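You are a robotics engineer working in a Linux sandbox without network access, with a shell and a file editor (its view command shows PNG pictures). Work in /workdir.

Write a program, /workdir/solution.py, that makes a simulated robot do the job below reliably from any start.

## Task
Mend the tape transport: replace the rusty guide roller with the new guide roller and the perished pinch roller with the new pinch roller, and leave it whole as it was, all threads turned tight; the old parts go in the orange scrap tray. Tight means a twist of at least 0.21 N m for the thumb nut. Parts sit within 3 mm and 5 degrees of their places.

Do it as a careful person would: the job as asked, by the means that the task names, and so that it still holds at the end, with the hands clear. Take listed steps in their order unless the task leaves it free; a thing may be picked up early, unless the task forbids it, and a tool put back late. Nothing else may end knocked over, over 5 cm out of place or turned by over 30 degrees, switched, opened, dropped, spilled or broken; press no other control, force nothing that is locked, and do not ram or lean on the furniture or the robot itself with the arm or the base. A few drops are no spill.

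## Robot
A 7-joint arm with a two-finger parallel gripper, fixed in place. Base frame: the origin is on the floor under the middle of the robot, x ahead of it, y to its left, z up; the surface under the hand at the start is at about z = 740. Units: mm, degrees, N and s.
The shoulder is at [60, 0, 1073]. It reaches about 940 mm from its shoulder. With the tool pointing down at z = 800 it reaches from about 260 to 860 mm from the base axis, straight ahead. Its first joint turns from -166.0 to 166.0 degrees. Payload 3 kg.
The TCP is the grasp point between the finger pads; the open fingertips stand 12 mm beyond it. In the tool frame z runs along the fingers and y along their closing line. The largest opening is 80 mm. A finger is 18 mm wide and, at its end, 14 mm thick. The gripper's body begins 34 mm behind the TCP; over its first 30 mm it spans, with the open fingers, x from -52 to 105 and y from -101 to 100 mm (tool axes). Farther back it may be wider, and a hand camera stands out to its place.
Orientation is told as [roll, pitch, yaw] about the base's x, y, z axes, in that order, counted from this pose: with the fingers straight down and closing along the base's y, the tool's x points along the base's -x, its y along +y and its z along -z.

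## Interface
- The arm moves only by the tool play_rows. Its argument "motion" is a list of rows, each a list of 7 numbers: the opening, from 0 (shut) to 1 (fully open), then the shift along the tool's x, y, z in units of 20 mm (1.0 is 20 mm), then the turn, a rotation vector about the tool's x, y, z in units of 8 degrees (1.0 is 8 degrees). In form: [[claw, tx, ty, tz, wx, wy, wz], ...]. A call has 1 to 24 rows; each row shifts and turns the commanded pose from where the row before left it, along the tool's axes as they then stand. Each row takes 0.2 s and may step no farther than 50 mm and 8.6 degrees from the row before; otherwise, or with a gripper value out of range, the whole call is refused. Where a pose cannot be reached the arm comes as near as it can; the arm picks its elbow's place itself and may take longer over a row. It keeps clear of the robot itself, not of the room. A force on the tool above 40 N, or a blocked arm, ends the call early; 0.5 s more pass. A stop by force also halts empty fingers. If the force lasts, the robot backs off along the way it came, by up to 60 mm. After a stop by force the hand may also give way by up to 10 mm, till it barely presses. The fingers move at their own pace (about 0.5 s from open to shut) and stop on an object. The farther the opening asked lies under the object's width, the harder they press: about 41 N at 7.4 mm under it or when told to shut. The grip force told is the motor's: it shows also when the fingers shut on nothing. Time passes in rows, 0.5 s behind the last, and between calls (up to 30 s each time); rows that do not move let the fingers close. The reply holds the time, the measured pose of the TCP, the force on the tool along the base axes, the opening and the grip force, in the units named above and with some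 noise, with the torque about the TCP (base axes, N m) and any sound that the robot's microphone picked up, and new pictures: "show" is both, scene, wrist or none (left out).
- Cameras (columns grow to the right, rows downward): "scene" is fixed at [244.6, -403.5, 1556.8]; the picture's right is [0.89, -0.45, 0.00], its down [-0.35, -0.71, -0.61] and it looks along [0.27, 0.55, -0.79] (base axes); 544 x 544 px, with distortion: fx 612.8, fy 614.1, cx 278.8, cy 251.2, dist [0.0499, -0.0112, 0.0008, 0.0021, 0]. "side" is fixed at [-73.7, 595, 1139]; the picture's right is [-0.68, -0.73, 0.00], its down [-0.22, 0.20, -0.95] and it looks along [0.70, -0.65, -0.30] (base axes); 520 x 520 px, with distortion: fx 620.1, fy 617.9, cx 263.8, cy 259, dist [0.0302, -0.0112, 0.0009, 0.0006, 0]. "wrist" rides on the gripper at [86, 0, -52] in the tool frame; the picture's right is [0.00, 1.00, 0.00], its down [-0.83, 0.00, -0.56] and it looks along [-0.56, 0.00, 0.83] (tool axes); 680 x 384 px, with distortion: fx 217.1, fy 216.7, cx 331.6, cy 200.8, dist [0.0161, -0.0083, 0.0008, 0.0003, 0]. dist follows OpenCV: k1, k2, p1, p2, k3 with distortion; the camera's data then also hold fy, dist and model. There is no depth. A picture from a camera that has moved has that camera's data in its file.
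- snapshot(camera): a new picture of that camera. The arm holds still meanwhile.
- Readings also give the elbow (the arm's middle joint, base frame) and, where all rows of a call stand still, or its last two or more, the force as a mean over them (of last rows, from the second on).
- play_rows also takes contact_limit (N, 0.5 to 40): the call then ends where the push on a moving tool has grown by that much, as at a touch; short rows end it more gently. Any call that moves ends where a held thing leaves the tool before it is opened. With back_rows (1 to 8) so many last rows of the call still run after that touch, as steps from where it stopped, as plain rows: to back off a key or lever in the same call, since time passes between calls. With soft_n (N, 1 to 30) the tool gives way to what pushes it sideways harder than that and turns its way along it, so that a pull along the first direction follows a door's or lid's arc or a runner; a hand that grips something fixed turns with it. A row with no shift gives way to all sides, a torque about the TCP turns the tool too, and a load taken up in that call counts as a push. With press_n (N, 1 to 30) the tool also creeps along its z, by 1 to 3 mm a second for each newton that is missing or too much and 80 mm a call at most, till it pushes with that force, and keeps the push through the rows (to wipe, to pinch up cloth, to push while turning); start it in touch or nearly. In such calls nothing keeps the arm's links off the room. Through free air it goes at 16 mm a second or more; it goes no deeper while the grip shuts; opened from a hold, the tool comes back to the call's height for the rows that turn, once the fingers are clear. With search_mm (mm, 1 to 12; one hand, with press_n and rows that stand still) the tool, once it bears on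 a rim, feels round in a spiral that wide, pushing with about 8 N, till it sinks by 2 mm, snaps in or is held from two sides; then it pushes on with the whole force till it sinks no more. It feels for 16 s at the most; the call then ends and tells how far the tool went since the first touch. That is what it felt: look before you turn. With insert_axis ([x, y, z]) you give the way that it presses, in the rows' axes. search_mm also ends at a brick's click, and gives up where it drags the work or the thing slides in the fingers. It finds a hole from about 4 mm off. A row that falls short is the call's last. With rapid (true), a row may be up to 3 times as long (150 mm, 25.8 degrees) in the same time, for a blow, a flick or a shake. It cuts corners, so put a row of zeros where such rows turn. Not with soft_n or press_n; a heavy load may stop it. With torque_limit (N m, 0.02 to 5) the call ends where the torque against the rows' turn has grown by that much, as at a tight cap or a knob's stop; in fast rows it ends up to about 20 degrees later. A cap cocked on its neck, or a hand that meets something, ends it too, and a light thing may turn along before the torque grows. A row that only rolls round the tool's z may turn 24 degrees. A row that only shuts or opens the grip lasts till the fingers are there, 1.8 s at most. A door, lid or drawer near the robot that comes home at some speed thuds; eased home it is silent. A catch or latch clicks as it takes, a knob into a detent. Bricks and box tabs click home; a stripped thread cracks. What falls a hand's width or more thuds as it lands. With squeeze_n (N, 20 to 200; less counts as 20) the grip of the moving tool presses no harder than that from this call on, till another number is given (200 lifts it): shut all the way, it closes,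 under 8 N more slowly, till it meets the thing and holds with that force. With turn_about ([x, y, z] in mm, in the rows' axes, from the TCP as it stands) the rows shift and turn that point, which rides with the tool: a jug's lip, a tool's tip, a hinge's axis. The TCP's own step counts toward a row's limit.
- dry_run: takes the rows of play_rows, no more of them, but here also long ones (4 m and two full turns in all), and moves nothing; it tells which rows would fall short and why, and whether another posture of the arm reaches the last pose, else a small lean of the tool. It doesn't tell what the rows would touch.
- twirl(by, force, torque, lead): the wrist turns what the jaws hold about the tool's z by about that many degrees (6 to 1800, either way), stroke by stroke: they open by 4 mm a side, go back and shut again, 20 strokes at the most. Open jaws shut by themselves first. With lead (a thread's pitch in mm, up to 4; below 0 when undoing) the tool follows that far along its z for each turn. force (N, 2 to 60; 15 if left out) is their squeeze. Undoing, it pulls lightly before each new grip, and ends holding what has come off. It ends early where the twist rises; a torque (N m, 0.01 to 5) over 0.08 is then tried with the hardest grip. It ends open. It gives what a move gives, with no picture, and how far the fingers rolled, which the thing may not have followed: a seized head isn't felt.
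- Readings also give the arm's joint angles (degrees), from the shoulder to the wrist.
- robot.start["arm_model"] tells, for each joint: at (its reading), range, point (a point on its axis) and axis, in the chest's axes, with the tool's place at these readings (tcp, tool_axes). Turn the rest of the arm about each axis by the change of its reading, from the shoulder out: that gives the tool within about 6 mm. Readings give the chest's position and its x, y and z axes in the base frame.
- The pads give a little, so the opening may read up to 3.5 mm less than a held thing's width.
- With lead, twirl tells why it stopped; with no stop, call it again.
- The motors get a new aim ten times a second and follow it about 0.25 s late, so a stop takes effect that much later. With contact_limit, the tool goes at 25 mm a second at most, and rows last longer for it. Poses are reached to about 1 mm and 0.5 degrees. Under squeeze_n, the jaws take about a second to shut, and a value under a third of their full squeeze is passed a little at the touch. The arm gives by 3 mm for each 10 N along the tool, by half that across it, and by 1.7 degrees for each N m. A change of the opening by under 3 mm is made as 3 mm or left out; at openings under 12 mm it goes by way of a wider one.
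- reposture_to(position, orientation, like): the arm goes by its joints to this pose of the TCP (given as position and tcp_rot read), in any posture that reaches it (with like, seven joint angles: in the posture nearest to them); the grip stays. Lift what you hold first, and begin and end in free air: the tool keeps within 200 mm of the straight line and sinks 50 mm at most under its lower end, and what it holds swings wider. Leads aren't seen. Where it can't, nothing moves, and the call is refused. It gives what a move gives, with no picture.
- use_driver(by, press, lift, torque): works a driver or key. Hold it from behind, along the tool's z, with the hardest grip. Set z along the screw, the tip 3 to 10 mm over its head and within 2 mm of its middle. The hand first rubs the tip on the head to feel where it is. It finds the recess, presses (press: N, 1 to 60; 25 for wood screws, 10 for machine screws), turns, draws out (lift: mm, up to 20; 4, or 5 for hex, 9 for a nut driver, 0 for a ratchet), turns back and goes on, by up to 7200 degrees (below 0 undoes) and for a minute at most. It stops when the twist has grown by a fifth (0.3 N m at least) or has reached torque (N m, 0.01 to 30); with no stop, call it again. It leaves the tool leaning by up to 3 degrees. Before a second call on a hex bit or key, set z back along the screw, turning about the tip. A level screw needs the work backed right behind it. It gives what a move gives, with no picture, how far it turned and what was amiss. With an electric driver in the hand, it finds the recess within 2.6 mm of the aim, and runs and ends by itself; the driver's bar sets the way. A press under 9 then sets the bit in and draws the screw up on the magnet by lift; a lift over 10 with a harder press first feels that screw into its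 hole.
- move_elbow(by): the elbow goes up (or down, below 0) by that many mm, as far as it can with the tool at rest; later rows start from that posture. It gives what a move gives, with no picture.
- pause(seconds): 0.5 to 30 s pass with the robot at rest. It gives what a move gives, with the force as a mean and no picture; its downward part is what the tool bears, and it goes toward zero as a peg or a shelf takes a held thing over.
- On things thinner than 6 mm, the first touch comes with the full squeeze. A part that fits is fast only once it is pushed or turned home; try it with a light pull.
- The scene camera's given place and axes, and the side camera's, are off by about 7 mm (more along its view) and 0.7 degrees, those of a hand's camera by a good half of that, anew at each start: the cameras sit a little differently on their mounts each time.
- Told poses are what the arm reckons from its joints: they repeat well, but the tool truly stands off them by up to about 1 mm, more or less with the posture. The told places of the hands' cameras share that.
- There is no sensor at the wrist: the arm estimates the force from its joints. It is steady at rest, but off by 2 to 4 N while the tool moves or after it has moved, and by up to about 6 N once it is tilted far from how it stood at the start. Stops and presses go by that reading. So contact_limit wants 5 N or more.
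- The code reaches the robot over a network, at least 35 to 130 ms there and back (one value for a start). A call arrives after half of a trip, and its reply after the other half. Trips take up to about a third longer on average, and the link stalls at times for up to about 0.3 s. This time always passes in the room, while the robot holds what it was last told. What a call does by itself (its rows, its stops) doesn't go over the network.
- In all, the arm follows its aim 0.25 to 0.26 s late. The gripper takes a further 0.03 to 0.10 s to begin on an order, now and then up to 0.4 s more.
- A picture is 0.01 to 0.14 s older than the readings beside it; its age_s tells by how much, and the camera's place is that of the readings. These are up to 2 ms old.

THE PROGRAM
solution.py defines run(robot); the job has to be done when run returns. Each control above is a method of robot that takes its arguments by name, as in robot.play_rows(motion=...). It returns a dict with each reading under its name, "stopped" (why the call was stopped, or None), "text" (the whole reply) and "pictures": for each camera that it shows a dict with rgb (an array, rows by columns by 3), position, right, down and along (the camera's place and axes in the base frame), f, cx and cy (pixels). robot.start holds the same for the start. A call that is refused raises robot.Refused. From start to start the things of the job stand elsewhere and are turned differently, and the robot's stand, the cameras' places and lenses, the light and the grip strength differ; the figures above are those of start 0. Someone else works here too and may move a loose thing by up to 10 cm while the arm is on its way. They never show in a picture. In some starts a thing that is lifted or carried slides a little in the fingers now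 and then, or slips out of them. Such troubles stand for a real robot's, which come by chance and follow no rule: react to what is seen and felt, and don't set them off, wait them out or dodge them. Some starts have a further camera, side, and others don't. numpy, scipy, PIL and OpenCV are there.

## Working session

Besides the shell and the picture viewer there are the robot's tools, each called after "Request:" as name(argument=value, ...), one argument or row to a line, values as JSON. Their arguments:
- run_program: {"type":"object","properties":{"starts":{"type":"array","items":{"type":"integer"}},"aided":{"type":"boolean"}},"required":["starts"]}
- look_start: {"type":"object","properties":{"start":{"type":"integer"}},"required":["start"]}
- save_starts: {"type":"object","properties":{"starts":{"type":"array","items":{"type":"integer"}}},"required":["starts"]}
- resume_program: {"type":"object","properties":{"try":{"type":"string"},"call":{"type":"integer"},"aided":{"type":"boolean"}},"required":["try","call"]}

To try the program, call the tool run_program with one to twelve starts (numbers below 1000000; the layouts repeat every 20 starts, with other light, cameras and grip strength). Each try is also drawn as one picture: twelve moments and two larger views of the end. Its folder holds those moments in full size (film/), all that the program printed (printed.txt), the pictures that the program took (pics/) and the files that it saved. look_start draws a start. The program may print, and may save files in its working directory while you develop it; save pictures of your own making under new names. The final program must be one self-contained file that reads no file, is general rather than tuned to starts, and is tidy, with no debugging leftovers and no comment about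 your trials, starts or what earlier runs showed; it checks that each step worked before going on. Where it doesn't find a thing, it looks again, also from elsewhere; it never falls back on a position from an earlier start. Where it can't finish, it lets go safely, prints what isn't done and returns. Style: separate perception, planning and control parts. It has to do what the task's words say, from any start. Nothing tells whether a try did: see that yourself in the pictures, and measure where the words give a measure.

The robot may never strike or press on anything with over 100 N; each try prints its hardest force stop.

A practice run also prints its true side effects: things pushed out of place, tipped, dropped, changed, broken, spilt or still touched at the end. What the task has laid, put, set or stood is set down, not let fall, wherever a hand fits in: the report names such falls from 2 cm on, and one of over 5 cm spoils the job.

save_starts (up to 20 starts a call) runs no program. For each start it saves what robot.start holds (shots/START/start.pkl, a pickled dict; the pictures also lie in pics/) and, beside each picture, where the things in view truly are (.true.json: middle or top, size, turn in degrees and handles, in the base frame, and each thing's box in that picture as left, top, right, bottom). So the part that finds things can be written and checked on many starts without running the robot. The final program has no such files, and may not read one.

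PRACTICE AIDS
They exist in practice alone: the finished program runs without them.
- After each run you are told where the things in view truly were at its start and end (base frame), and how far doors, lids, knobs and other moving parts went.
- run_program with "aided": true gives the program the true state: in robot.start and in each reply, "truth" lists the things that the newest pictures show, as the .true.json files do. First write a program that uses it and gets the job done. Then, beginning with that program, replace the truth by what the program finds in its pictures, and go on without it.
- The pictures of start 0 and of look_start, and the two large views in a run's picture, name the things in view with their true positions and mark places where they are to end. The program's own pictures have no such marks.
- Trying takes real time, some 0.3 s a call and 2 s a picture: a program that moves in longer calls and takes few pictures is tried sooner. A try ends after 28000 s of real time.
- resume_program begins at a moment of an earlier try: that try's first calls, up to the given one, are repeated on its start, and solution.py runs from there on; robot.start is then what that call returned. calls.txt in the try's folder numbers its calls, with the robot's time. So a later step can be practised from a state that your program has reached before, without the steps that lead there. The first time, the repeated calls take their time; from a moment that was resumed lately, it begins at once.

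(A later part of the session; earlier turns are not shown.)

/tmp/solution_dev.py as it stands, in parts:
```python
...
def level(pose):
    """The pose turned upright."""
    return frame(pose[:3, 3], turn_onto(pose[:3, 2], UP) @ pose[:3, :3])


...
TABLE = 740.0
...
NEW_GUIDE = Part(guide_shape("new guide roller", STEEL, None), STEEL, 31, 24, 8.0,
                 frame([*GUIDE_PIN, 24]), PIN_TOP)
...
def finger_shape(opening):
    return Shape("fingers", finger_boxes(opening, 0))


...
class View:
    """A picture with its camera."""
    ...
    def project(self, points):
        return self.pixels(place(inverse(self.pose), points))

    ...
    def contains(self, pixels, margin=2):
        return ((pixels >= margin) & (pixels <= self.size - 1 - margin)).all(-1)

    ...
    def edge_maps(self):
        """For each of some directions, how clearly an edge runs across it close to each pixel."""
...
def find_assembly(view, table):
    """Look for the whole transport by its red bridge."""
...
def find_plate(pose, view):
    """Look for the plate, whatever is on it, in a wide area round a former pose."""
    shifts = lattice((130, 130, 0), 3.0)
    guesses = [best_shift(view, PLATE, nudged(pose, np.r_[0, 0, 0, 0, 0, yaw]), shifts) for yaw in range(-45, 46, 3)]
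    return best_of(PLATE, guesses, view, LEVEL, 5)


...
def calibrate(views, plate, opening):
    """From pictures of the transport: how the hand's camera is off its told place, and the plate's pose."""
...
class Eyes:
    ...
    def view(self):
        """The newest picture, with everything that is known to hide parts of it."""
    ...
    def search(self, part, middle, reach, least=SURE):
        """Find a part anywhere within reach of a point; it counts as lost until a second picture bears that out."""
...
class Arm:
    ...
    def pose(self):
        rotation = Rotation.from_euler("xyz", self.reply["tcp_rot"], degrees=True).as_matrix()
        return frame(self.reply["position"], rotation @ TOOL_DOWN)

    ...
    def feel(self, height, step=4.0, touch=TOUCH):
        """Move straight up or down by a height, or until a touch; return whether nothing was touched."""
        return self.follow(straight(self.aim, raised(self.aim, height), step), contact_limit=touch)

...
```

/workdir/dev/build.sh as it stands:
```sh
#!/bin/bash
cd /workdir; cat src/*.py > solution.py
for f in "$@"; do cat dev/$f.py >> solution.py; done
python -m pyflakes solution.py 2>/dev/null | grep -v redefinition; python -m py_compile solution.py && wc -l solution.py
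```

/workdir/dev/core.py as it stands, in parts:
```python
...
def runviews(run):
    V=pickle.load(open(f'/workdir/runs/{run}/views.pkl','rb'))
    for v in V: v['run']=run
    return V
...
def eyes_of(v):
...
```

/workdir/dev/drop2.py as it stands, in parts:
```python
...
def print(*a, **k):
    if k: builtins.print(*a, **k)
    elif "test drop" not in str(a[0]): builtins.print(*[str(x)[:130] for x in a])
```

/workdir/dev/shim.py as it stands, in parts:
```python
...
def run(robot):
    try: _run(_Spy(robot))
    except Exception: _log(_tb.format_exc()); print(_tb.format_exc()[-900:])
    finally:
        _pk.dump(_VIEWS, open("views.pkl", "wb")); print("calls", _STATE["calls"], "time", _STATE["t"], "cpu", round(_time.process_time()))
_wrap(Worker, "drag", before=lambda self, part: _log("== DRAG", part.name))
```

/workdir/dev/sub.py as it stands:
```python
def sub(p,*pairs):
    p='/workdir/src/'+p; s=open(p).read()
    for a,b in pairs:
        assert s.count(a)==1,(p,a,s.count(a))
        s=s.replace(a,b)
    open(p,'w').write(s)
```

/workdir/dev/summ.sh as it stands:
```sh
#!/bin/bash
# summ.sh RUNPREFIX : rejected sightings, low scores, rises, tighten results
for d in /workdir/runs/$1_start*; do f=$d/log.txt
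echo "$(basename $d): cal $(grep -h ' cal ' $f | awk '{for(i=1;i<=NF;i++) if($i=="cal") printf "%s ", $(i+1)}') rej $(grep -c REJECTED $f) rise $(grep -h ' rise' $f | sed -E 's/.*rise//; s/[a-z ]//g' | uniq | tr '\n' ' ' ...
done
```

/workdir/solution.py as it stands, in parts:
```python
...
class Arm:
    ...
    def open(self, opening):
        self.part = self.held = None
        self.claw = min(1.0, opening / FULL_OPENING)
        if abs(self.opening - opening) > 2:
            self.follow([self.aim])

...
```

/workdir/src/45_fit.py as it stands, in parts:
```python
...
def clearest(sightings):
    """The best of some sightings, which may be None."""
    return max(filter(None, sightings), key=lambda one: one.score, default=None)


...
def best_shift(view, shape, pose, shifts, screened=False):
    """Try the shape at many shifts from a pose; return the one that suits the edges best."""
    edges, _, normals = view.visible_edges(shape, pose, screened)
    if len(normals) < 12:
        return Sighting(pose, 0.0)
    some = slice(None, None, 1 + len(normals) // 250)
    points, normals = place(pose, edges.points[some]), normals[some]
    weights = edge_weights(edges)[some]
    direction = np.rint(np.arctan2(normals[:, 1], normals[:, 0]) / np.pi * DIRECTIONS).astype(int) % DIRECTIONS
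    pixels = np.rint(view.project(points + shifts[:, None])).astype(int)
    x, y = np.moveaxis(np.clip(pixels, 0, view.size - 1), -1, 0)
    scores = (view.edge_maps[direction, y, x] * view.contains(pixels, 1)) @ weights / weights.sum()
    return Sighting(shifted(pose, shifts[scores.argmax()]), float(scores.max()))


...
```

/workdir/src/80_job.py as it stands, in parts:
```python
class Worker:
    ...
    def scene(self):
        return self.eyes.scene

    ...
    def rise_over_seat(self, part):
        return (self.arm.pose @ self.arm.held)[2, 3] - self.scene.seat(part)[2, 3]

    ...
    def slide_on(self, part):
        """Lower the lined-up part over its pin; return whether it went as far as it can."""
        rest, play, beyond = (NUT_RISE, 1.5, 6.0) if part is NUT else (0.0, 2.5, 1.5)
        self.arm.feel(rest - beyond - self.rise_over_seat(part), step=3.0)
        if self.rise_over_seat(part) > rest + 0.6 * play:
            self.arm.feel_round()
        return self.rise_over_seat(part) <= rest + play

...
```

```bash
cd /workdir && cp solution.py dev/final_052.py && cat > dev/poses.py <<'E'
import re,glob,json,sys,numpy as np
def rows(run):
    L=[l.split() for l in open(f'/workdir/runs/{run}/calls.txt')]
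    fs=sorted(glob.glob(f'/workdir/runs/{run}/pics/*_wrist.json'))
    snaps=[l for l in L if l[3]=='snapshot']
    for f,l in zip(fs[1:],snaps):
        d=json.load(open(f)); a=np.array(d['along']); x=np.array([d['right'],d['down'],d['along']]).T
        tcp=np.array(d['position'])+x@np.array([0,0.83*86.3-0.56*51.4,0.56*86.3+0.83*51.4])
        yield l[0],f.split('/')[-1][:3],np.round(tcp).astype(int).tolist(),round(np.degrees(np.arctan2(a[1],a[0])))
if __name__=='__main__':
    lo,hi=int(sys.argv[2]),int(sys.argv[3])
    print(' | '.join(' '.join(map(str,r)) for r in rows(sys.argv[1]) if lo<=int(r[0])<=hi))
E
python dev/poses.py 052_start1011 205 300; python dev/poses.py 052_start1020 195 270
```

```text
205 238 [372, 130, 815] 90 | 215 249 [372, 130, 815] 91 | 217 251 [372, 130, 810] 91 | 220 254 [371, 129, 810] 0 | 222 256 [371, 129, 891] 19 | 225 259 [428, 92, 808] 13 | 227 262 [427, 92, 810] 12 | 237 273 [402, 93, 810] -1 | 246 283 [387, 110, 810] -1 | 255 293 [376, 122, 810] -1 | 264 302 [378, 121, 787] 89 | 267 305 [499, 98, 847] 89 | 269 307 [499, 99, 835] 89 | 271 309 [501, 99, 834] 90 | 277 316 [500, 99, 869] 90 | 279 318 [401, 9, 817] 60 | 287 326 [401, 9, 791] 60 | 289 328 [501, 98, 848] 170 | 291 330 [501, 99, 837] 170
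196 225 [501, 4, 852] 140 | 198 227 [372, 79, 814] 90 | 208 238 [372, 79, 814] 90 | 210 240 [372, 79, 810] 90 | 212 242 [372, 79, 810] 0 | 214 244 [372, 79, 890] 12 | 216 247 [339, 154, 806] 24 | 218 249 [338, 153, 813] 90 | 226 257 [337, 152, 788] 90 | 229 260 [501, 49, 847] 90 | 231 262 [501, 49, 834] 90 | 233 265 [502, 51, 835] 90 | 240 272 [501, 49, 868] 90 | 242 274 [402, -42, 817] 60 | 250 283 [402, -42, 791] 60 | 252 285 [502, 49, 848] 165 | 254 287 [501, 49, 836] 166
```

```bash
cd /workdir && python - <<'E'
import cv2,numpy as np
def im(r,k): 
    i=cv2.imread(f'runs/{r}/pics/{k}_wrist.png')[:, 100:560]; cv2.putText(i,f'{r[-4:]} {k}',(4,16),0,.5,(0,255,255),1); return i
a=np.hstack([im('052_start1011',k) for k in ('238','249','262')]); b=np.hstack([im('052_start1020',k) for k in ('227','238','249')])
cv2.imwrite('/tmp/a.png',np.vstack([a,b]))
E
```

```text
(no output)
```

View /tmp/a.png

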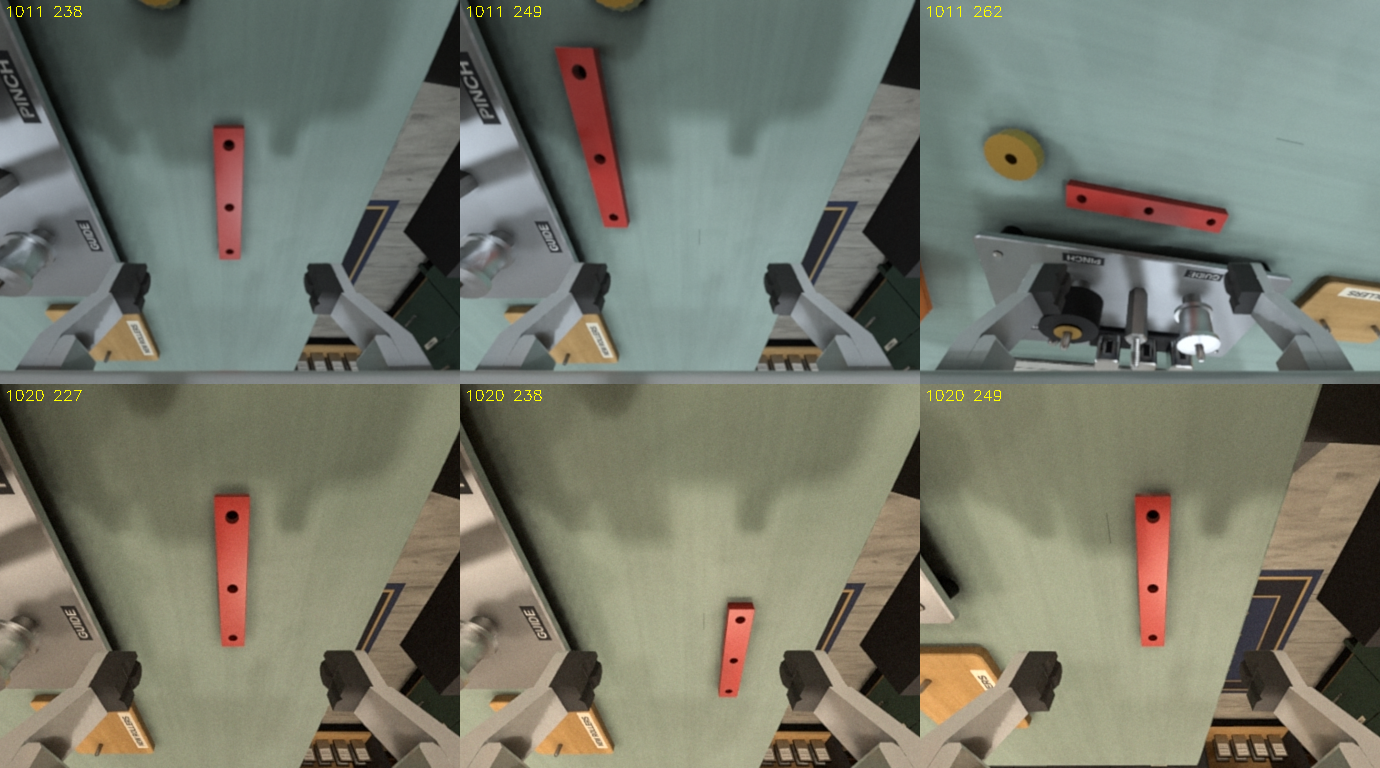

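```bash
cd /workdir && dev/build.sh shim
```

```text
2219 solution.py
```

Request:
run_program(
  starts=[3002,3003,3004,3005,3006,3007,3008,3009,3010,3013,3016,3019],
  aided=true,
)

```text
start 3002: the program ran to its end; ended at 573 s after 318 calls; force stops 0; side effects: none; picture: runs/053_start3002/film.png
truly, at the start (base frame, mm): guide roller middle [513.0, 262.0, 761.0], turned 150.0 degrees; pinch roller middle [501.0, 156.0, 758.0], turned -127.0 degrees; roller bridge middle [501.0, 0.0, 803.0], turned -90.0 degrees; thumb nut middle [501.0, 0.0, 814.0], turned -90.0 degrees; rusty guide roller middle [501.0, 46.0, 786.0], turned -90.0 degrees; perished pinch roller middle [501.0, -46.0, 786.0], turned -90.0 degrees; orange scrap tray top [533.0, -254.0, 744.0], turned -93.0 degrees; tape transport plate middle [535.0, 0.0, 777.0], turned -90.0 degrees; roller board middle [525.0, 230.0, 750.0], turned -90.0 degrees
truly, at the end (base frame, mm): guide roller middle [499.0, 45.0, 786.0], turned 150.0 degrees; pinch roller middle [500.0, -46.0, 786.0], turned -112.0 degrees; roller bridge middle [500.0, 0.0, 803.0], turned -90.0 degrees; thumb nut middle [499.0, -1.0, 814.0], turned 169.0 degrees; rusty guide roller middle [535.0, -218.0, 756.0], turned -90.0 degrees; perished pinch roller middle [532.0, -266.0, 756.0], turned -95.0 degrees; orange scrap tray top [533.0, -254.0, 744.0], turned -93.0 degrees; scrap tray middle [533.0, -254.0, 755.0], turned -93.0 degrees; red patch lead middle [679.0, -435.0, 743.0]; tape transport plate middle [533.0, 0.0, 777.0], turned -90.0 degrees; blue patch lead middle [679.0, -505.0, 743.0]; red patch plug middle [794.0, -415.0, 747.0], turned -90.0 degrees; red patch plug middle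 [794.0, -455.0, 747.0], turned -90.0 degrees; blue patch plug middle [794.0, -485.0, 747.0], turned -90.0 degrees; tape transport leaflet middle [815.0, 0.0, 873.0], turned -90.0 degrees; blue patch plug middle [794.0, -525.0, 747.0], turned -90.0 degrees
The tape transport is mended.
calls 318 time 573.2 cpu 131

start 3003: the program ran to its end; ended at 554 s after 319 calls; force stops 0; side effects: none; picture: runs/053_start3003/film.png
truly, at the start (base frame, mm): guide roller middle [485.0, 214.0, 761.0], turned -90.0 degrees; pinch roller middle [469.0, 108.0, 759.0], turned -150.0 degrees; roller bridge middle [451.0, -50.0, 803.0], turned -90.0 degrees; thumb nut middle [451.0, -50.0, 814.0], turned -90.0 degrees; rusty guide roller middle [451.0, -4.0, 786.0], turned -90.0 degrees; perished pinch roller middle [451.0, -96.0, 786.0], turned -90.0 degrees; orange scrap tray top [471.0, -276.0, 744.0], turned -98.0 degrees; scrap tray middle [471.0, -276.0, 755.0], turned -98.0 degrees; tape transport plate middle [485.0, -50.0, 777.0], turned -90.0 degrees; tape transport leaflet middle [765.0, -50.0, 873.0], turned -90.0 degrees; red patch lead middle [629.0, -485.0, 743.0]
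truly, at the end (base frame, mm): guide roller middle [450.0, -5.0, 786.0], turned -89.0 degrees; pinch roller middle [450.0, -96.0, 786.0], turned -134.0 degrees; roller bridge middle [450.0, -50.0, 803.0], turned -90.0 degrees; thumb nut middle [450.0, -50.0, 814.0], turned 104.0 degrees; rusty guide roller middle [475.0, -248.0, 756.0], turned -89.0 degrees; perished pinch roller middle [468.0, -294.0, 756.0], turned 69.0 degrees; orange scrap tray top [471.0, -276.0, 744.0], turned -98.0 degrees; scrap tray middle [471.0, -276.0, 755.0], turned -98.0 degrees; tape transport plate middle [484.0, -50.0, 777.0], turned -90.0 degrees; red patch lead middle [629.0, -485.0, 743.0]; blue patch lead middle [629.0, -555.0, 743.0]; red patch plug middle [744.0, -465.0, 747.0], turned -90.0 degrees; tape transport leaflet middle [765.0, -50.0, 873.0], turned -90.0 degrees; red patch plug middle [744.0, -505.0, 747.0], turned -90.0 degrees; blue patch plug middle [744.0, -535.0, 747.0], turned -90.0 degrees; blue patch plug middle [744.0, -575.0, 747.0], turned -90.0 degrees
The tape transport is mended.
calls 319 time 554.0 cpu 94

start 3004: the program ran to its end; ended at 567 s after 316 calls; force stops 0; side effects: none; picture: runs/053_start3004/film.png
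truly, at the start (base frame, mm): guide roller middle [199.0, 542.0, 758.0], turned -95.0 degrees; pinch roller middle [163.0, 664.0, 756.0], turned -145.0 degrees; roller bridge middle [354.0, 425.0, 803.0], turned -45.0 degrees; thumb nut middle [354.0, 425.0, 814.0], turned -45.0 degrees; rusty guide roller middle [322.0, 458.0, 786.0], turned -45.0 degrees; perished pinch roller middle [387.0, 393.0, 786.0], turned -45.0 degrees; orange scrap tray top [539.0, 286.0, 744.0], turned -68.0 degrees; scrap tray middle [539.0, 286.0, 755.0], turned -68.0 degrees
truly, at the end (base frame, mm): guide roller middle [321.0, 455.0, 786.0], turned -147.0 degrees; pinch roller middle [387.0, 391.0, 786.0], turned -133.0 degrees; roller bridge middle [354.0, 423.0, 803.0], turned -45.0 degrees; thumb nut middle [354.0, 423.0, 814.0], turned 139.0 degrees; rusty guide roller middle [525.0, 319.0, 756.0], turned -80.0 degrees; perished pinch roller middle [545.0, 270.0, 756.0], turned 105.0 degrees; orange scrap tray top [539.0, 286.0, 744.0], turned -68.0 degrees; scrap tray middle [539.0, 286.0, 755.0], turned -68.0 degrees; tape transport plate middle [378.0, 447.0, 777.0], turned -45.0 degrees; red patch lead middle [787.0, 243.0, 743.0]; blue patch lead middle [837.0, 194.0, 743.0]; red patch plug middle [855.0, 339.0, 747.0], turned -45.0 degrees; tape transport leaflet middle [576.0, 647.0, 873.0], turned -45.0 degrees; red patch plug middle [883.0, 311.0, 747.0], turned -45.0 degrees; blue patch plug middle [904.0, 290.0, 747.0], turned -45.0 degrees; blue patch plug middle [933.0, 261.0, 747.0], turned -45.0 degrees
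The tape transport is mended.
calls 316 time 566.8 cpu 109

start 3005: the program ran to its end; ended at 564 s after 311 calls; force stops 0; side effects: none; picture: runs/053_start3005/film.png
truly, at the start (base frame, mm): guide roller middle [475.0, 259.0, 761.0], turned -61.0 degrees; pinch roller middle [462.0, 349.0, 758.0], turned 117.0 degrees; roller bridge middle [501.0, 50.0, 803.0], turned -90.0 degrees; thumb nut middle [501.0, 50.0, 814.0], turned -90.0 degrees; rusty guide roller middle [501.0, 96.0, 786.0], turned -90.0 degrees; perished pinch roller middle [501.0, 4.0, 786.0], turned -90.0 degrees; orange scrap tray top [523.0, -206.0, 744.0], turned -105.0 degrees; tape transport plate middle [535.0, 50.0, 777.0], turned -90.0 degrees; roller board middle [521.0, 309.0, 750.0], turned -91.0 degrees
truly, at the end (base frame, mm): guide roller middle [500.0, 95.0, 786.0], turned -82.0 degrees; pinch roller middle [500.0, 4.0, 786.0], turned 82.0 degrees; roller bridge middle [501.0, 49.0, 803.0], turned -90.0 degrees; thumb nut middle [500.0, 49.0, 814.0], turned 103.0 degrees; rusty guide roller middle [533.0, -172.0, 756.0], turned -104.0 degrees; perished pinch roller middle [522.0, -218.0, 756.0], turned 70.0 degrees; orange scrap tray top [523.0, -206.0, 744.0], turned -105.0 degrees; scrap tray middle [523.0, -206.0, 755.0], turned -105.0 degrees; red patch lead middle [679.0, -385.0, 743.0]; tape transport plate middle [534.0, 50.0, 777.0], turned -90.0 degrees; blue patch lead middle [679.0, -455.0, 743.0]; red patch plug middle [794.0, -365.0, 747.0], turned -90.0 degrees; red patch plug middle [794.0, -405.0, 747.0], turned -90.0 degrees; blue patch plug middle [794.0, -435.0, 747.0], turned -90.0 degrees; order board middle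 [605.0, -351.0, 579.0], turned -90.0 degrees; tape transport leaflet middle [815.0, 50.0, 873.0], turned -90.0 degrees
The tape transport is mended.
calls 311 time 563.5 cpu 127

start 3006: the program did not end by itself; ended at 53 s after 10 calls; force stops 0; side effects: none; picture: runs/053_start3006/film.png
truly, at the start (base frame, mm): guide roller middle [152.0, 662.0, 761.0], turned 39.0 degrees; pinch roller middle [220.0, 608.0, 761.0], turned 64.0 degrees; roller bridge middle [354.0, 496.0, 803.0], turned -45.0 degrees; thumb nut middle [354.0, 496.0, 814.0], turned -45.0 degrees; rusty guide roller middle [322.0, 528.0, 786.0], turned -45.0 degrees; perished pinch roller middle [387.0, 463.0, 786.0], turned -45.0 degrees; orange scrap tray top [575.0, 310.0, 744.0], turned -64.0 degrees; tape transport plate middle [378.0, 520.0, 777.0], turned -45.0 degrees; roller board middle [225.0, 651.0, 750.0], turned -46.0 degrees
truly, at the end (base frame, mm): guide roller middle [152.0, 662.0, 761.0], turned 39.0 degrees; pinch roller middle [220.0, 608.0, 761.0], turned 64.0 degrees; roller bridge middle [354.0, 496.0, 803.0], turned -45.0 degrees; thumb nut middle [354.0, 496.0, 814.0], turned -45.0 degrees; rusty guide roller middle [322.0, 528.0, 786.0], turned -45.0 degrees; perished pinch roller middle [387.0, 463.0, 786.0], turned -45.0 degrees; orange scrap tray top [575.0, 310.0, 744.0], turned -64.0 degrees; tape transport plate middle [378.0, 520.0, 777.0], turned -45.0 degrees; roller board middle [225.0, 651.0, 750.0], turned -46.0 degrees; tape transport leaflet middle [576.0, 718.0, 873.0], turned -45.0 degrees; scrap tray middle [575.0, 310.0, 755.0], turned -64.0 degrees

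start 3007: the program ran to its end; ended at 602 s after 333 calls; force stops 0; side effects: none; picture: runs/053_start3007/film.png
truly, at the start (base frame, mm): guide roller middle [177.0, 551.0, 758.0], turned 90.0 degrees; pinch roller middle [227.0, 497.0, 757.0], turned 38.0 degrees; roller bridge middle [389.0, 390.0, 803.0], turned -45.0 degrees; thumb nut middle [389.0, 390.0, 814.0], turned -45.0 degrees; rusty guide roller middle [357.0, 422.0, 786.0], turned -45.0 degrees; perished pinch roller middle [422.0, 357.0, 786.0], turned -45.0 degrees; orange scrap tray top [620.0, 211.0, 744.0], turned -49.0 degrees; roller board middle [247.0, 563.0, 750.0], turned -46.0 degrees; tape transport plate middle [413.0, 414.0, 777.0], turned -45.0 degrees
truly, at the end (base frame, mm): guide roller middle [357.0, 422.0, 786.0], turned 42.0 degrees; pinch roller middle [421.0, 357.0, 786.0], turned -2.0 degrees; roller bridge middle [389.0, 389.0, 803.0], turned -45.0 degrees; thumb nut middle [389.0, 389.0, 814.0], turned -176.0 degrees; rusty guide roller middle [598.0, 238.0, 756.0], turned -50.0 degrees; perished pinch roller middle [629.0, 202.0, 756.0], turned -45.0 degrees; orange scrap tray top [620.0, 211.0, 744.0], turned -49.0 degrees; scrap tray middle [620.0, 211.0, 755.0], turned -49.0 degrees; red patch lead middle [823.0, 208.0, 743.0]; blue patch lead middle [872.0, 159.0, 743.0]; red patch plug middle [890.0, 304.0, 747.0], turned -45.0 degrees; tape transport plate middle [413.0, 413.0, 777.0], turned -45.0 degrees; red patch plug middle [918.0, 275.0, 747.0], turned -45.0 degrees; blue patch plug middle [940.0, 254.0, 747.0], turned -45.0 degrees; blue patch plug middle [968.0, 226.0, 747.0], turned -45.0 degrees; tape transport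 leaflet middle [611.0, 612.0, 873.0], turned -45.0 degrees
Trying again: the thumb nut left the fingers.
The tape transport is mended.
calls 333 time 602.1 cpu 119

start 3008: the program ran to its end; ended at 568 s after 331 calls; force stops 0; side effects: none; picture: runs/053_start3008/film.png
truly, at the start (base frame, mm): guide roller middle [237.0, 741.0, 761.0], turned -45.0 degrees; pinch roller middle [252.0, 675.0, 761.0], turned -179.0 degrees; roller bridge middle [390.0, 531.0, 803.0], turned -45.0 degrees; thumb nut middle [390.0, 531.0, 814.0], turned -45.0 degrees; rusty guide roller middle [357.0, 564.0, 786.0], turned -45.0 degrees; perished pinch roller middle [422.0, 499.0, 786.0], turned -45.0 degrees; orange scrap tray top [617.0, 365.0, 744.0], turned -42.0 degrees; roller board middle [254.0, 710.0, 750.0], turned -45.0 degrees; tape transport plate middle [414.0, 555.0, 777.0], turned -45.0 degrees
truly, at the end (base frame, mm): guide roller middle [357.0, 562.0, 786.0], turned -55.0 degrees; pinch roller middle [422.0, 498.0, 786.0], turned 151.0 degrees; roller bridge middle [390.0, 530.0, 803.0], turned -45.0 degrees; thumb nut middle [389.0, 530.0, 814.0], turned 143.0 degrees; rusty guide roller middle [590.0, 389.0, 756.0], turned -50.0 degrees; perished pinch roller middle [626.0, 356.0, 756.0], turned -44.0 degrees; orange scrap tray top [617.0, 366.0, 744.0], turned -42.0 degrees; scrap tray middle [617.0, 366.0, 755.0], turned -42.0 degrees; red patch lead middle [823.0, 349.0, 743.0]; blue patch lead middle [872.0, 300.0, 743.0]; red patch plug middle [890.0, 445.0, 747.0], turned -45.0 degrees; tape transport plate middle [413.0, 554.0, 777.0], turned -45.0 degrees; red patch plug middle [919.0, 416.0, 747.0],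 turned -45.0 degrees; blue patch plug middle [940.0, 395.0, 747.0], turned -45.0 degrees; blue patch plug middle [968.0, 367.0, 747.0], turned -45.0 degrees; tape transport leaflet middle [611.0, 753.0, 873.0], turned -45.0 degrees
Trying again: the roller bridge isn't where it was.
The tape transport is mended.
calls 331 time 567.7 cpu 118

start 3009: the program ran to its end; ended at 583 s after 321 calls; force stops 0; side effects: none; picture: runs/053_start3009/film.png
truly, at the start (base frame, mm): guide roller middle [256.0, 546.0, 761.0], turned -47.0 degrees; pinch roller middle [200.0, 597.0, 759.0], turned 54.0 degrees; roller bridge middle [425.0, 425.0, 803.0], turned -45.0 degrees; thumb nut middle [425.0, 425.0, 814.0], turned -45.0 degrees; rusty guide roller middle [392.0, 458.0, 786.0], turned -45.0 degrees; perished pinch roller middle [457.0, 393.0, 786.0], turned -45.0 degrees; orange scrap tray top [642.0, 250.0, 744.0], turned -62.0 degrees; scrap tray middle [642.0, 250.0, 755.0], turned -62.0 degrees
truly, at the end (base frame, mm): guide roller middle [392.0, 456.0, 786.0], turned -47.0 degrees; pinch roller middle [457.0, 391.0, 786.0], turned 21.0 degrees; roller bridge middle [425.0, 424.0, 803.0], turned -45.0 degrees; thumb nut middle [424.0, 423.0, 814.0], turned 134.0 degrees; rusty guide roller middle [625.0, 282.0, 756.0], turned -65.0 degrees; perished pinch roller middle [647.0, 239.0, 756.0], turned -130.0 degrees; orange scrap tray top [642.0, 250.0, 744.0], turned -62.0 degrees; scrap tray middle [642.0, 250.0, 755.0], turned -62.0 degrees; red patch lead middle [858.0, 243.0, 743.0]; blue patch lead middle [908.0, 194.0, 743.0]; tape transport plate middle [448.0, 448.0, 777.0], turned -45.0 degrees; red patch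 plug middle [925.0, 339.0, 747.0], turned -45.0 degrees; red patch plug middle [954.0, 311.0, 747.0], turned -45.0 degrees; blue patch plug middle [975.0, 290.0, 747.0], turned -45.0 degrees; blue patch plug middle [1003.0, 261.0, 747.0], turned -45.0 degrees; tape transport leaflet middle [647.0, 647.0, 873.0], turned -45.0 degrees
The tape transport is mended.
calls 321 time 582.6 cpu 102

start 3010: the program ran to its end; ended at 569 s after 319 calls; force stops 0; side effects: none; picture: runs/053_start3010/film.png
truly, at the start (base frame, mm): guide roller middle [587.0, -182.0, 761.0], turned 45.0 degrees; pinch roller middle [559.0, -127.0, 757.0], turned 54.0 degrees; roller bridge middle [354.0, -354.0, 803.0], turned -135.0 degrees; thumb nut middle [354.0, -354.0, 814.0], turned -135.0 degrees; rusty guide roller middle [387.0, -322.0, 786.0], turned -135.0 degrees; perished pinch roller middle [322.0, -387.0, 786.0], turned -135.0 degrees; orange scrap tray top [204.0, -548.0, 744.0], turned -129.0 degrees; tape transport plate middle [378.0, -378.0, 777.0], turned -135.0 degrees; tape transport leaflet middle [576.0, -576.0, 873.0], turned -135.0 degrees; roller board middle [534.0, -209.0, 750.0], turned -135.0 degrees; scrap tray middle [204.0, -548.0, 755.0], turned -129.0 degrees
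truly, at the end (base frame, mm): guide roller middle [386.0, -321.0, 786.0], turned -24.0 degrees; pinch roller middle [321.0, -386.0, 786.0], turned 69.0 degrees; roller bridge middle [353.0, -354.0, 803.0], turned -135.0 degrees; thumb nut middle [354.0, -353.0, 814.0], turned 47.0 degrees; rusty guide roller middle [226.0, -520.0, 756.0], turned -144.0 degrees; perished pinch roller middle [196.0, -558.0, 756.0], turned 53.0 degrees; orange scrap tray top [204.0, -548.0, 744.0], turned -129.0 degrees; scrap tray middle [204.0, -548.0, 755.0], turned -129.0 degrees; red patch lead middle [172.0, -788.0, 743.0]; tape transport plate middle [378.0, -377.0, 777.0], turned -135.0 degrees; blue patch lead middle [123.0, -837.0, 743.0]; red patch plug middle [268.0, -855.0, 747.0], turned -135.0 degrees; red patch plug middle [240.0, -883.0, 747.0], turned -135.0 degrees; tape transport leaflet middle [576.0, -576.0, 873.0], turned -135.0 degrees; blue patch plug middle [218.0, -904.0, 747.0], turned -135.0 degrees; blue patch plug middle [190.0, -933.0, 747.0], turned -135.0 degrees
The tape transport is mended.
calls 319 time 569.2 cpu 101

start 3013: the program ran to its end; ended at 666 s after 345 calls; force stops 0; side effects: none; picture: runs/053_start3013/film.png
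truly, at the start (base frame, mm): guide roller middle [212.0, 652.0, 761.0], turned 19.0 degrees; pinch roller middle [274.0, 604.0, 761.0], turned -54.0 degrees; roller bridge middle [389.0, 460.0, 803.0], turned -45.0 degrees; thumb nut middle [389.0, 460.0, 814.0], turned -45.0 degrees; rusty guide roller middle [357.0, 493.0, 786.0], turned -45.0 degrees; perished pinch roller middle [422.0, 428.0, 786.0], turned -45.0 degrees; orange scrap tray top [617.0, 293.0, 744.0], turned -28.0 degrees; roller board middle [244.0, 640.0, 750.0], turned -45.0 degrees; tape transport plate middle [413.0, 485.0, 777.0], turned -45.0 degrees
truly, at the end (base frame, mm): guide roller middle [356.0, 492.0, 786.0], turned 9.0 degrees; pinch roller middle [422.0, 428.0, 786.0], turned 9.0 degrees; roller bridge middle [389.0, 460.0, 803.0], turned -45.0 degrees; thumb nut middle [389.0, 460.0, 814.0], turned 145.0 degrees; rusty guide roller middle [586.0, 310.0, 756.0], turned -35.0 degrees; perished pinch roller middle [627.0, 289.0, 756.0], turned -30.0 degrees; orange scrap tray top [617.0, 293.0, 744.0], turned -28.0 degrees; scrap tray middle [617.0, 293.0, 755.0], turned -28.0 degrees; red patch lead middle [823.0, 279.0, 743.0]; blue patch lead middle [872.0, 229.0, 743.0]; red patch plug middle [890.0, 374.0, 747.0], turned -45.0 degrees; tape transport plate middle [413.0, 484.0, 777.0], turned -45.0 degrees; red patch plug middle [918.0, 346.0, 747.0], turned -45.0 degrees; blue patch plug middle [940.0, 325.0, 747.0], turned -45.0 degrees; blue patch plug middle [968.0, 297.0, 747.0], turned -45.0 degrees; tape transport leaflet middle [611.0, 682.0, 873.0], turned -45.0 degrees
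Trying again: the new pinch roller left the fingers.
The tape transport is mended.
calls 345 time 666.3 cpu 171

start 3016: the program ran to its end; ended at 594 s after 355 calls; force stops 0; side effects: none; picture: runs/053_start3016/film.png
truly, at the start (base frame, mm): guide roller middle [200.0, 572.0, 752.0], turned -42.0 degrees; pinch roller middle [91.0, 650.0, 761.0], turned 135.0 degrees; roller bridge middle [319.0, 460.0, 803.0], turned -45.0 degrees; thumb nut middle [319.0, 460.0, 814.0], turned -45.0 degrees; rusty guide roller middle [286.0, 493.0, 786.0], turned -45.0 degrees; perished pinch roller middle [351.0, 428.0, 786.0], turned -45.0 degrees; orange scrap tray top [547.0, 281.0, 744.0], turned -25.0 degrees; tape transport plate middle [343.0, 484.0, 777.0], turned -45.0 degrees; roller board middle [136.0, 663.0, 750.0], turned -51.0 degrees
truly, at the end (base frame, mm): guide roller middle [286.0, 490.0, 786.0], turned -41.0 degrees; pinch roller middle [352.0, 426.0, 786.0], turned 135.0 degrees; roller bridge middle [319.0, 458.0, 803.0], turned -44.0 degrees; thumb nut middle [319.0, 458.0, 814.0], turned 140.0 degrees; rusty guide roller middle [514.0, 296.0, 756.0], turned -45.0 degrees; perished pinch roller middle [558.0, 275.0, 756.0], turned -90.0 degrees; orange scrap tray top [548.0, 281.0, 744.0], turned -25.0 degrees; scrap tray middle [548.0, 281.0, 755.0], turned -25.0 degrees; red patch lead middle [752.0, 278.0, 743.0]; blue patch lead middle [802.0, 229.0, 743.0]; red patch plug middle [820.0, 374.0, 747.0], turned -45.0 degrees; tape transport plate middle [342.0, 482.0, 777.0], turned -44.0 degrees; red patch plug middle [848.0, 346.0, 747.0], turned -45.0 degrees; blue patch plug middle [869.0, 325.0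, 747.0], turned -45.0 degrees; blue patch plug middle [897.0, 296.0, 747.0], turned -45.0 degrees; tape transport leaflet middle [541.0, 682.0, 873.0], turned -45.0 degrees
The tape transport is mended.
calls 355 time 593.8 cpu 100

start 3019: the program ran to its end; ended at 586 s after 341 calls; force stops 1, the hardest at 40 N; side effects: none; picture: runs/053_start3019/film.png
truly, at the start (base frame, mm): guide roller middle [263.0, 653.0, 761.0], turned 20.0 degrees; pinch roller middle [200.0, 598.0, 757.0], turned 10.0 degrees; roller bridge middle [390.0, 460.0, 803.0], turned -45.0 degrees; thumb nut middle [390.0, 460.0, 814.0], turned -45.0 degrees; rusty guide roller middle [357.0, 493.0, 786.0], turned -45.0 degrees; perished pinch roller middle [422.0, 428.0, 786.0], turned -45.0 degrees; orange scrap tray top [617.0, 295.0, 744.0], turned -43.0 degrees; tape transport plate middle [414.0, 484.0, 777.0], turned -45.0 degrees
truly, at the end (base frame, mm): guide roller middle [357.0, 491.0, 786.0], turned 20.0 degrees; pinch roller middle [422.0, 427.0, 786.0], turned -23.0 degrees; roller bridge middle [389.0, 459.0, 803.0], turned -45.0 degrees; thumb nut middle [389.0, 459.0, 814.0], turned 142.0 degrees; rusty guide roller middle [591.0, 320.0, 756.0], turned -50.0 degrees; perished pinch roller middle [625.0, 286.0, 756.0], turned -14.0 degrees; orange scrap tray top [617.0, 295.0, 744.0], turned -43.0 degrees; scrap tray middle [617.0, 295.0, 755.0], turned -43.0 degrees; red patch lead middle [823.0, 278.0, 743.0]; blue patch lead middle [872.0, 229.0, 743.0]; red patch plug middle [890.0, 374.0, 747.0], turned -45.0 degrees; tape transport plate middle [413.0, 483.0, 777.0], turned -45.0 degrees; red patch plug middle [919.0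, 346.0, 747.0], turned -45.0 degrees; blue patch plug middle [940.0, 325.0, 747.0], turned -45.0 degrees; blue patch plug middle [968.0, 296.0, 747.0], turned -45.0 degrees; tape transport leaflet middle [611.0, 682.0, 873.0], turned -45.0 degrees
Trying again: the roller bridge isn't where it was.
The tape transport is mended.
calls 341 time 586.5 cpu 115
```

```bash
cd /workdir && ls runs/053_start3006; cat runs/053_start3006/printed.txt | tail; tail -5 runs/053_start3006/log.txt | cut -c1-200; free -m; cat /sys/fs/cgroup/memory.max /sys/fs/cgroup/memory.peak /sys/fs/cgroup/memory.events 2>/dev/null; ulimit -a | grep -i mem; echo; grep -n -B9 -A4 "passed its limit" runs/053_start3019/log.txt | cut -c1-220; dev/summ.sh 053
```

```text
calls.txt
film
film.png
log.txt
pics
printed.txt
solution.py
[  6    46s cpu  36]   look 2
[  7    50s cpu  36]     play 14 [352.7 497.1 864.4] [  0.1   0.2 144.5] F [ 0.5  0.4 -0.3] Tz 0.04 w 79.9 J [ 48  23  11 122  -8  36 -80]  
[  8    50s cpu  36]   look 3
[  9    53s cpu  36]     play 12 [353.3 497.  864.8] [  -0.1    0.  -140.2] F [ 0.7  1.  -0.2] Tz 0.06 w 79.9 J [  36   24   24  121  -16   37 -150]  
[ 10    53s cpu  36]   look 4
               total        used        free      shared  buff/cache   available
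Mem:            3984         349        3344          13         517        3635
Swap:              0           0           0
max locked memory           (kbytes, -l) 8192
max memory size             (kbytes, -m) unlimited
virtual memory              (kbytes, -v) unlimited

293-[201   383s cpu  98]     play 1 [422.5 427.6 831.1] [   0.    -0.1 -169.8] F [-0.2  1.  -0.2] Tz -0.04 w 38.7 J [   8   32   40  123  -35   37 -117]  
294-[202   383s cpu  98]   look 36
295-[202   383s cpu  98]   held new pinch roller 0.84 [ 0.1 -0.1  4. ] skew 0.2 moved [ 0.2 -0.  -0.2  0.   0.  -0. ] err [-0.3 -0.7  1. ] true tilt 0 yaw -23.0
296-[202   383s cpu  98]   see plate 0.74 [413.7 482.8 762.8] tilt 0 yaw -44.6 err [  0.7  -1.2 -14.2] true tilt 0 yaw -45.0 
297-[203   385s cpu  98]     play 1 [422.7 426.3 831. ] [   0.    -0.1 -169.9] F [ 0.   1.4 -0.2] Tz -0.11 w 38.7 J [   8   32   40  123  -35   37 -117]  
298-[204   385s cpu  98]   look 37
299-[204   385s cpu  99]   held new pinch roller 0.85 [ 0.1 -0.1  4. ] skew 0.1 moved [ 0.3  0.  -0.2  0.   0.1  0. ] err [ 0.6 -0.9  0.9] true tilt 0 yaw -23.0
300-[204   385s cpu  99]   see plate 0.75 [413.4 482.8 762.9] tilt 0 yaw -44.6 err [  0.4  -1.2 -14.1] true tilt 0 yaw -45.0 
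301-[204   385s cpu  99]   rise new pinch roller 39.9
302:[205   389s cpu  99]     play 14 cont [422.1 426.8 791. ] [   0.    -0.1 -169.9] F [0.3 1.4 0.5] Tz 0.01 w 38.7 J [  12   37   36  122  -40   34 -114] STOP stopped in row 14: the force on the tool passed its limit at
303-[205   389s cpu  99]   rise new pinch roller -0.1
304-[205   389s cpu  99]   rise new pinch roller -0.1
305-[206   390s cpu  99]     play 1 [422.1 426.7 791. ] [   0.    -0.1 -169.9] F [0.8 0.3 1. ] Tz 0.0 w 49.8 J [  12   37   36  122  -40   34 -114]  
306-[207   392s cpu  99]     play 9 cont [421.8 426.6 834.8] [   0.    -0.1 -169.9] F [ 0.3  0.9 -0.2] Tz -0.03 w 49.8 J [   8   32   41  123  -35   37 -117]  
053_start3002: cal 0.72  rej 0 rise 39.6 0.7 39.7 -0.1 22.2 -0.8 14.4 6.0  tight  True -0.8, 
053_start3003: cal 0.75  rej 0 rise 40.1 0.4 39.8 -0.1 22.1 0.2 14.0 5.9  tight  True -0.7, 
053_start3004: cal 0.77  rej 0 rise 40.0 1.0 39.5 0.0 21.9 -0.1 14.2 6.0  tight  True -0.7, 
053_start3005: cal 0.66  rej 0 rise 39.6 0.1 39.9 0.1 22.3 -0.2 13.6 5.8  tight  True -0.7, 
053_start3006: cal  rej 0 rise  tight  
053_start3007: cal 0.72  rej 0 rise 38.9 0.5 40.7 31.1 -0.3 22.2 -0.1 14.3 5.7  tight  True -0.8, 
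053_start3008: cal 0.65  rej 3 rise 39.6 0.2 39.8 -0.6 22.8 -0.1 13.6 5.8  tight  True -0.7, 
053_start3009: cal 0.70  rej 0 rise 39.7 0.2 40.5 -0.0 21.5 -0.4 14.2 5.7  tight  True -0.7, 
053_start3010: cal 0.77  rej 0 rise 39.8 0.6 40.3 0.4 20.9 -0.2 14.2 5.9  tight  True -0.7, 
053_start3013: cal 0.79  rej 0 rise 39.2 0.8 39.8 0.3 21.5 -0.5 13.8 5.6  tight  True -0.8, 
053_start3016: cal 0.70  rej 2 rise 40.0 0.5 40.0 -0.4 22.3 -0.7 14.0 5.3  tight  False -0.1, True -0.5, 
053_start3019: cal 0.74  rej 3 rise 40.3 0.8 39.9 -0.1 21.5 -0.6 14.1 5.7  tight  True -0.8, 
```

```bash
cd /workdir/dev && cat > mem.py <<'E'
from core import *
import resource
rss=lambda: resource.getrusage(resource.RUSAGE_SELF).ru_maxrss//1024
V=runviews('053_start3005'); m=V[6]['mount']
views=[View(dict(v['pic'],rgb=cv2.imdecode(v['png'],1)),m) for v in V[:5]]
print('base',rss()); t=time.time()
s=clearest(find_assembly(views[0],TABLE+e) for e in (-14,0,14)); print('assembly',rss(),round(time.time()-t,1)); t=time.time()
for w in views: w.in_front=[(finger_shape(80),w.tool,5.0)]
c,s2=calibrate(views,level(s.pose),80.0); print('cal',rss(),round(time.time()-t,1),s2.score,s2.pose[:3,3]); t=time.time()
e=eyes_of(V[6]); print(find_plate(e.scene.plate,e.view).score,'plate',rss(),round(time.time()-t,1)); t=time.time()
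e=eyes_of(V[7]); b=e.scene.poses[BOARD][:3,3]; print(e.search(NEW_GUIDE,b,160),'search',rss(),round(time.time()-t,1))
E
python mem.py; dmesg 2>/dev/null | tail -3
cat > /tmp/x.py <<'E'
from sub import sub
sub('45_fit.py',('''    pixels = np.rint(view.project(points + shifts[:, None])).astype(int)
    x, y = np.moveaxis(np.clip(pixels, 0, view.size - 1), -1, 0)
    scores = (view.edge_maps[direction, y, x] * view.contains(pixels, 1)) @ weights / weights.sum()
''','''
    def rate(batch):
        pixels = np.rint(view.project(points + batch[:, None])).astype(int)
        x, y = np.moveaxis(np.clip(pixels, 0, view.size - 1), -1, 0)
        return (view.edge_maps[direction, y, x] * view.contains(pixels, 1)) @ weights / weights.sum()

    scores = np.concatenate([rate(shifts[first:first + 150]) for first in range(0, len(shifts), 150)])
'''))
sub('80_job.py',('''        self.arm.feel(rest - beyond - self.rise_over_seat(part), step=3.0)
''','''        if self.arm.feel(rest + 3 - self.rise_over_seat(part), step=3.0):
            self.arm.feel(-3 - beyond, step=1.2)
'''))
E
PYTHONPATH=.:$PYTHONPATH python /tmp/x.py; python mem.py
```

```text
base 131
assembly 186 20.7
cal 976 5.3 0.6648417925433809 [535.5   49.83 761.93]
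0.8397938924563954 plate 976 6.1
True search 976 41.1
base 131
assembly 183 19.3
cal 233 3.9 0.6648417925433809 [535.5   49.83 761.93]
0.8397938924563954 plate 248 4.4
True search 253 43.3
```

```bash
cd /workdir && sed -i 's/"cpu", round(_time.process_time()))/"cpu", round(_time.process_time()), "MB", __import__("resource").getrusage(0).ru_maxrss \/\/ 1024)/' dev/shim.py && dev/build.sh shim
```

```text
2224 solution.py
```

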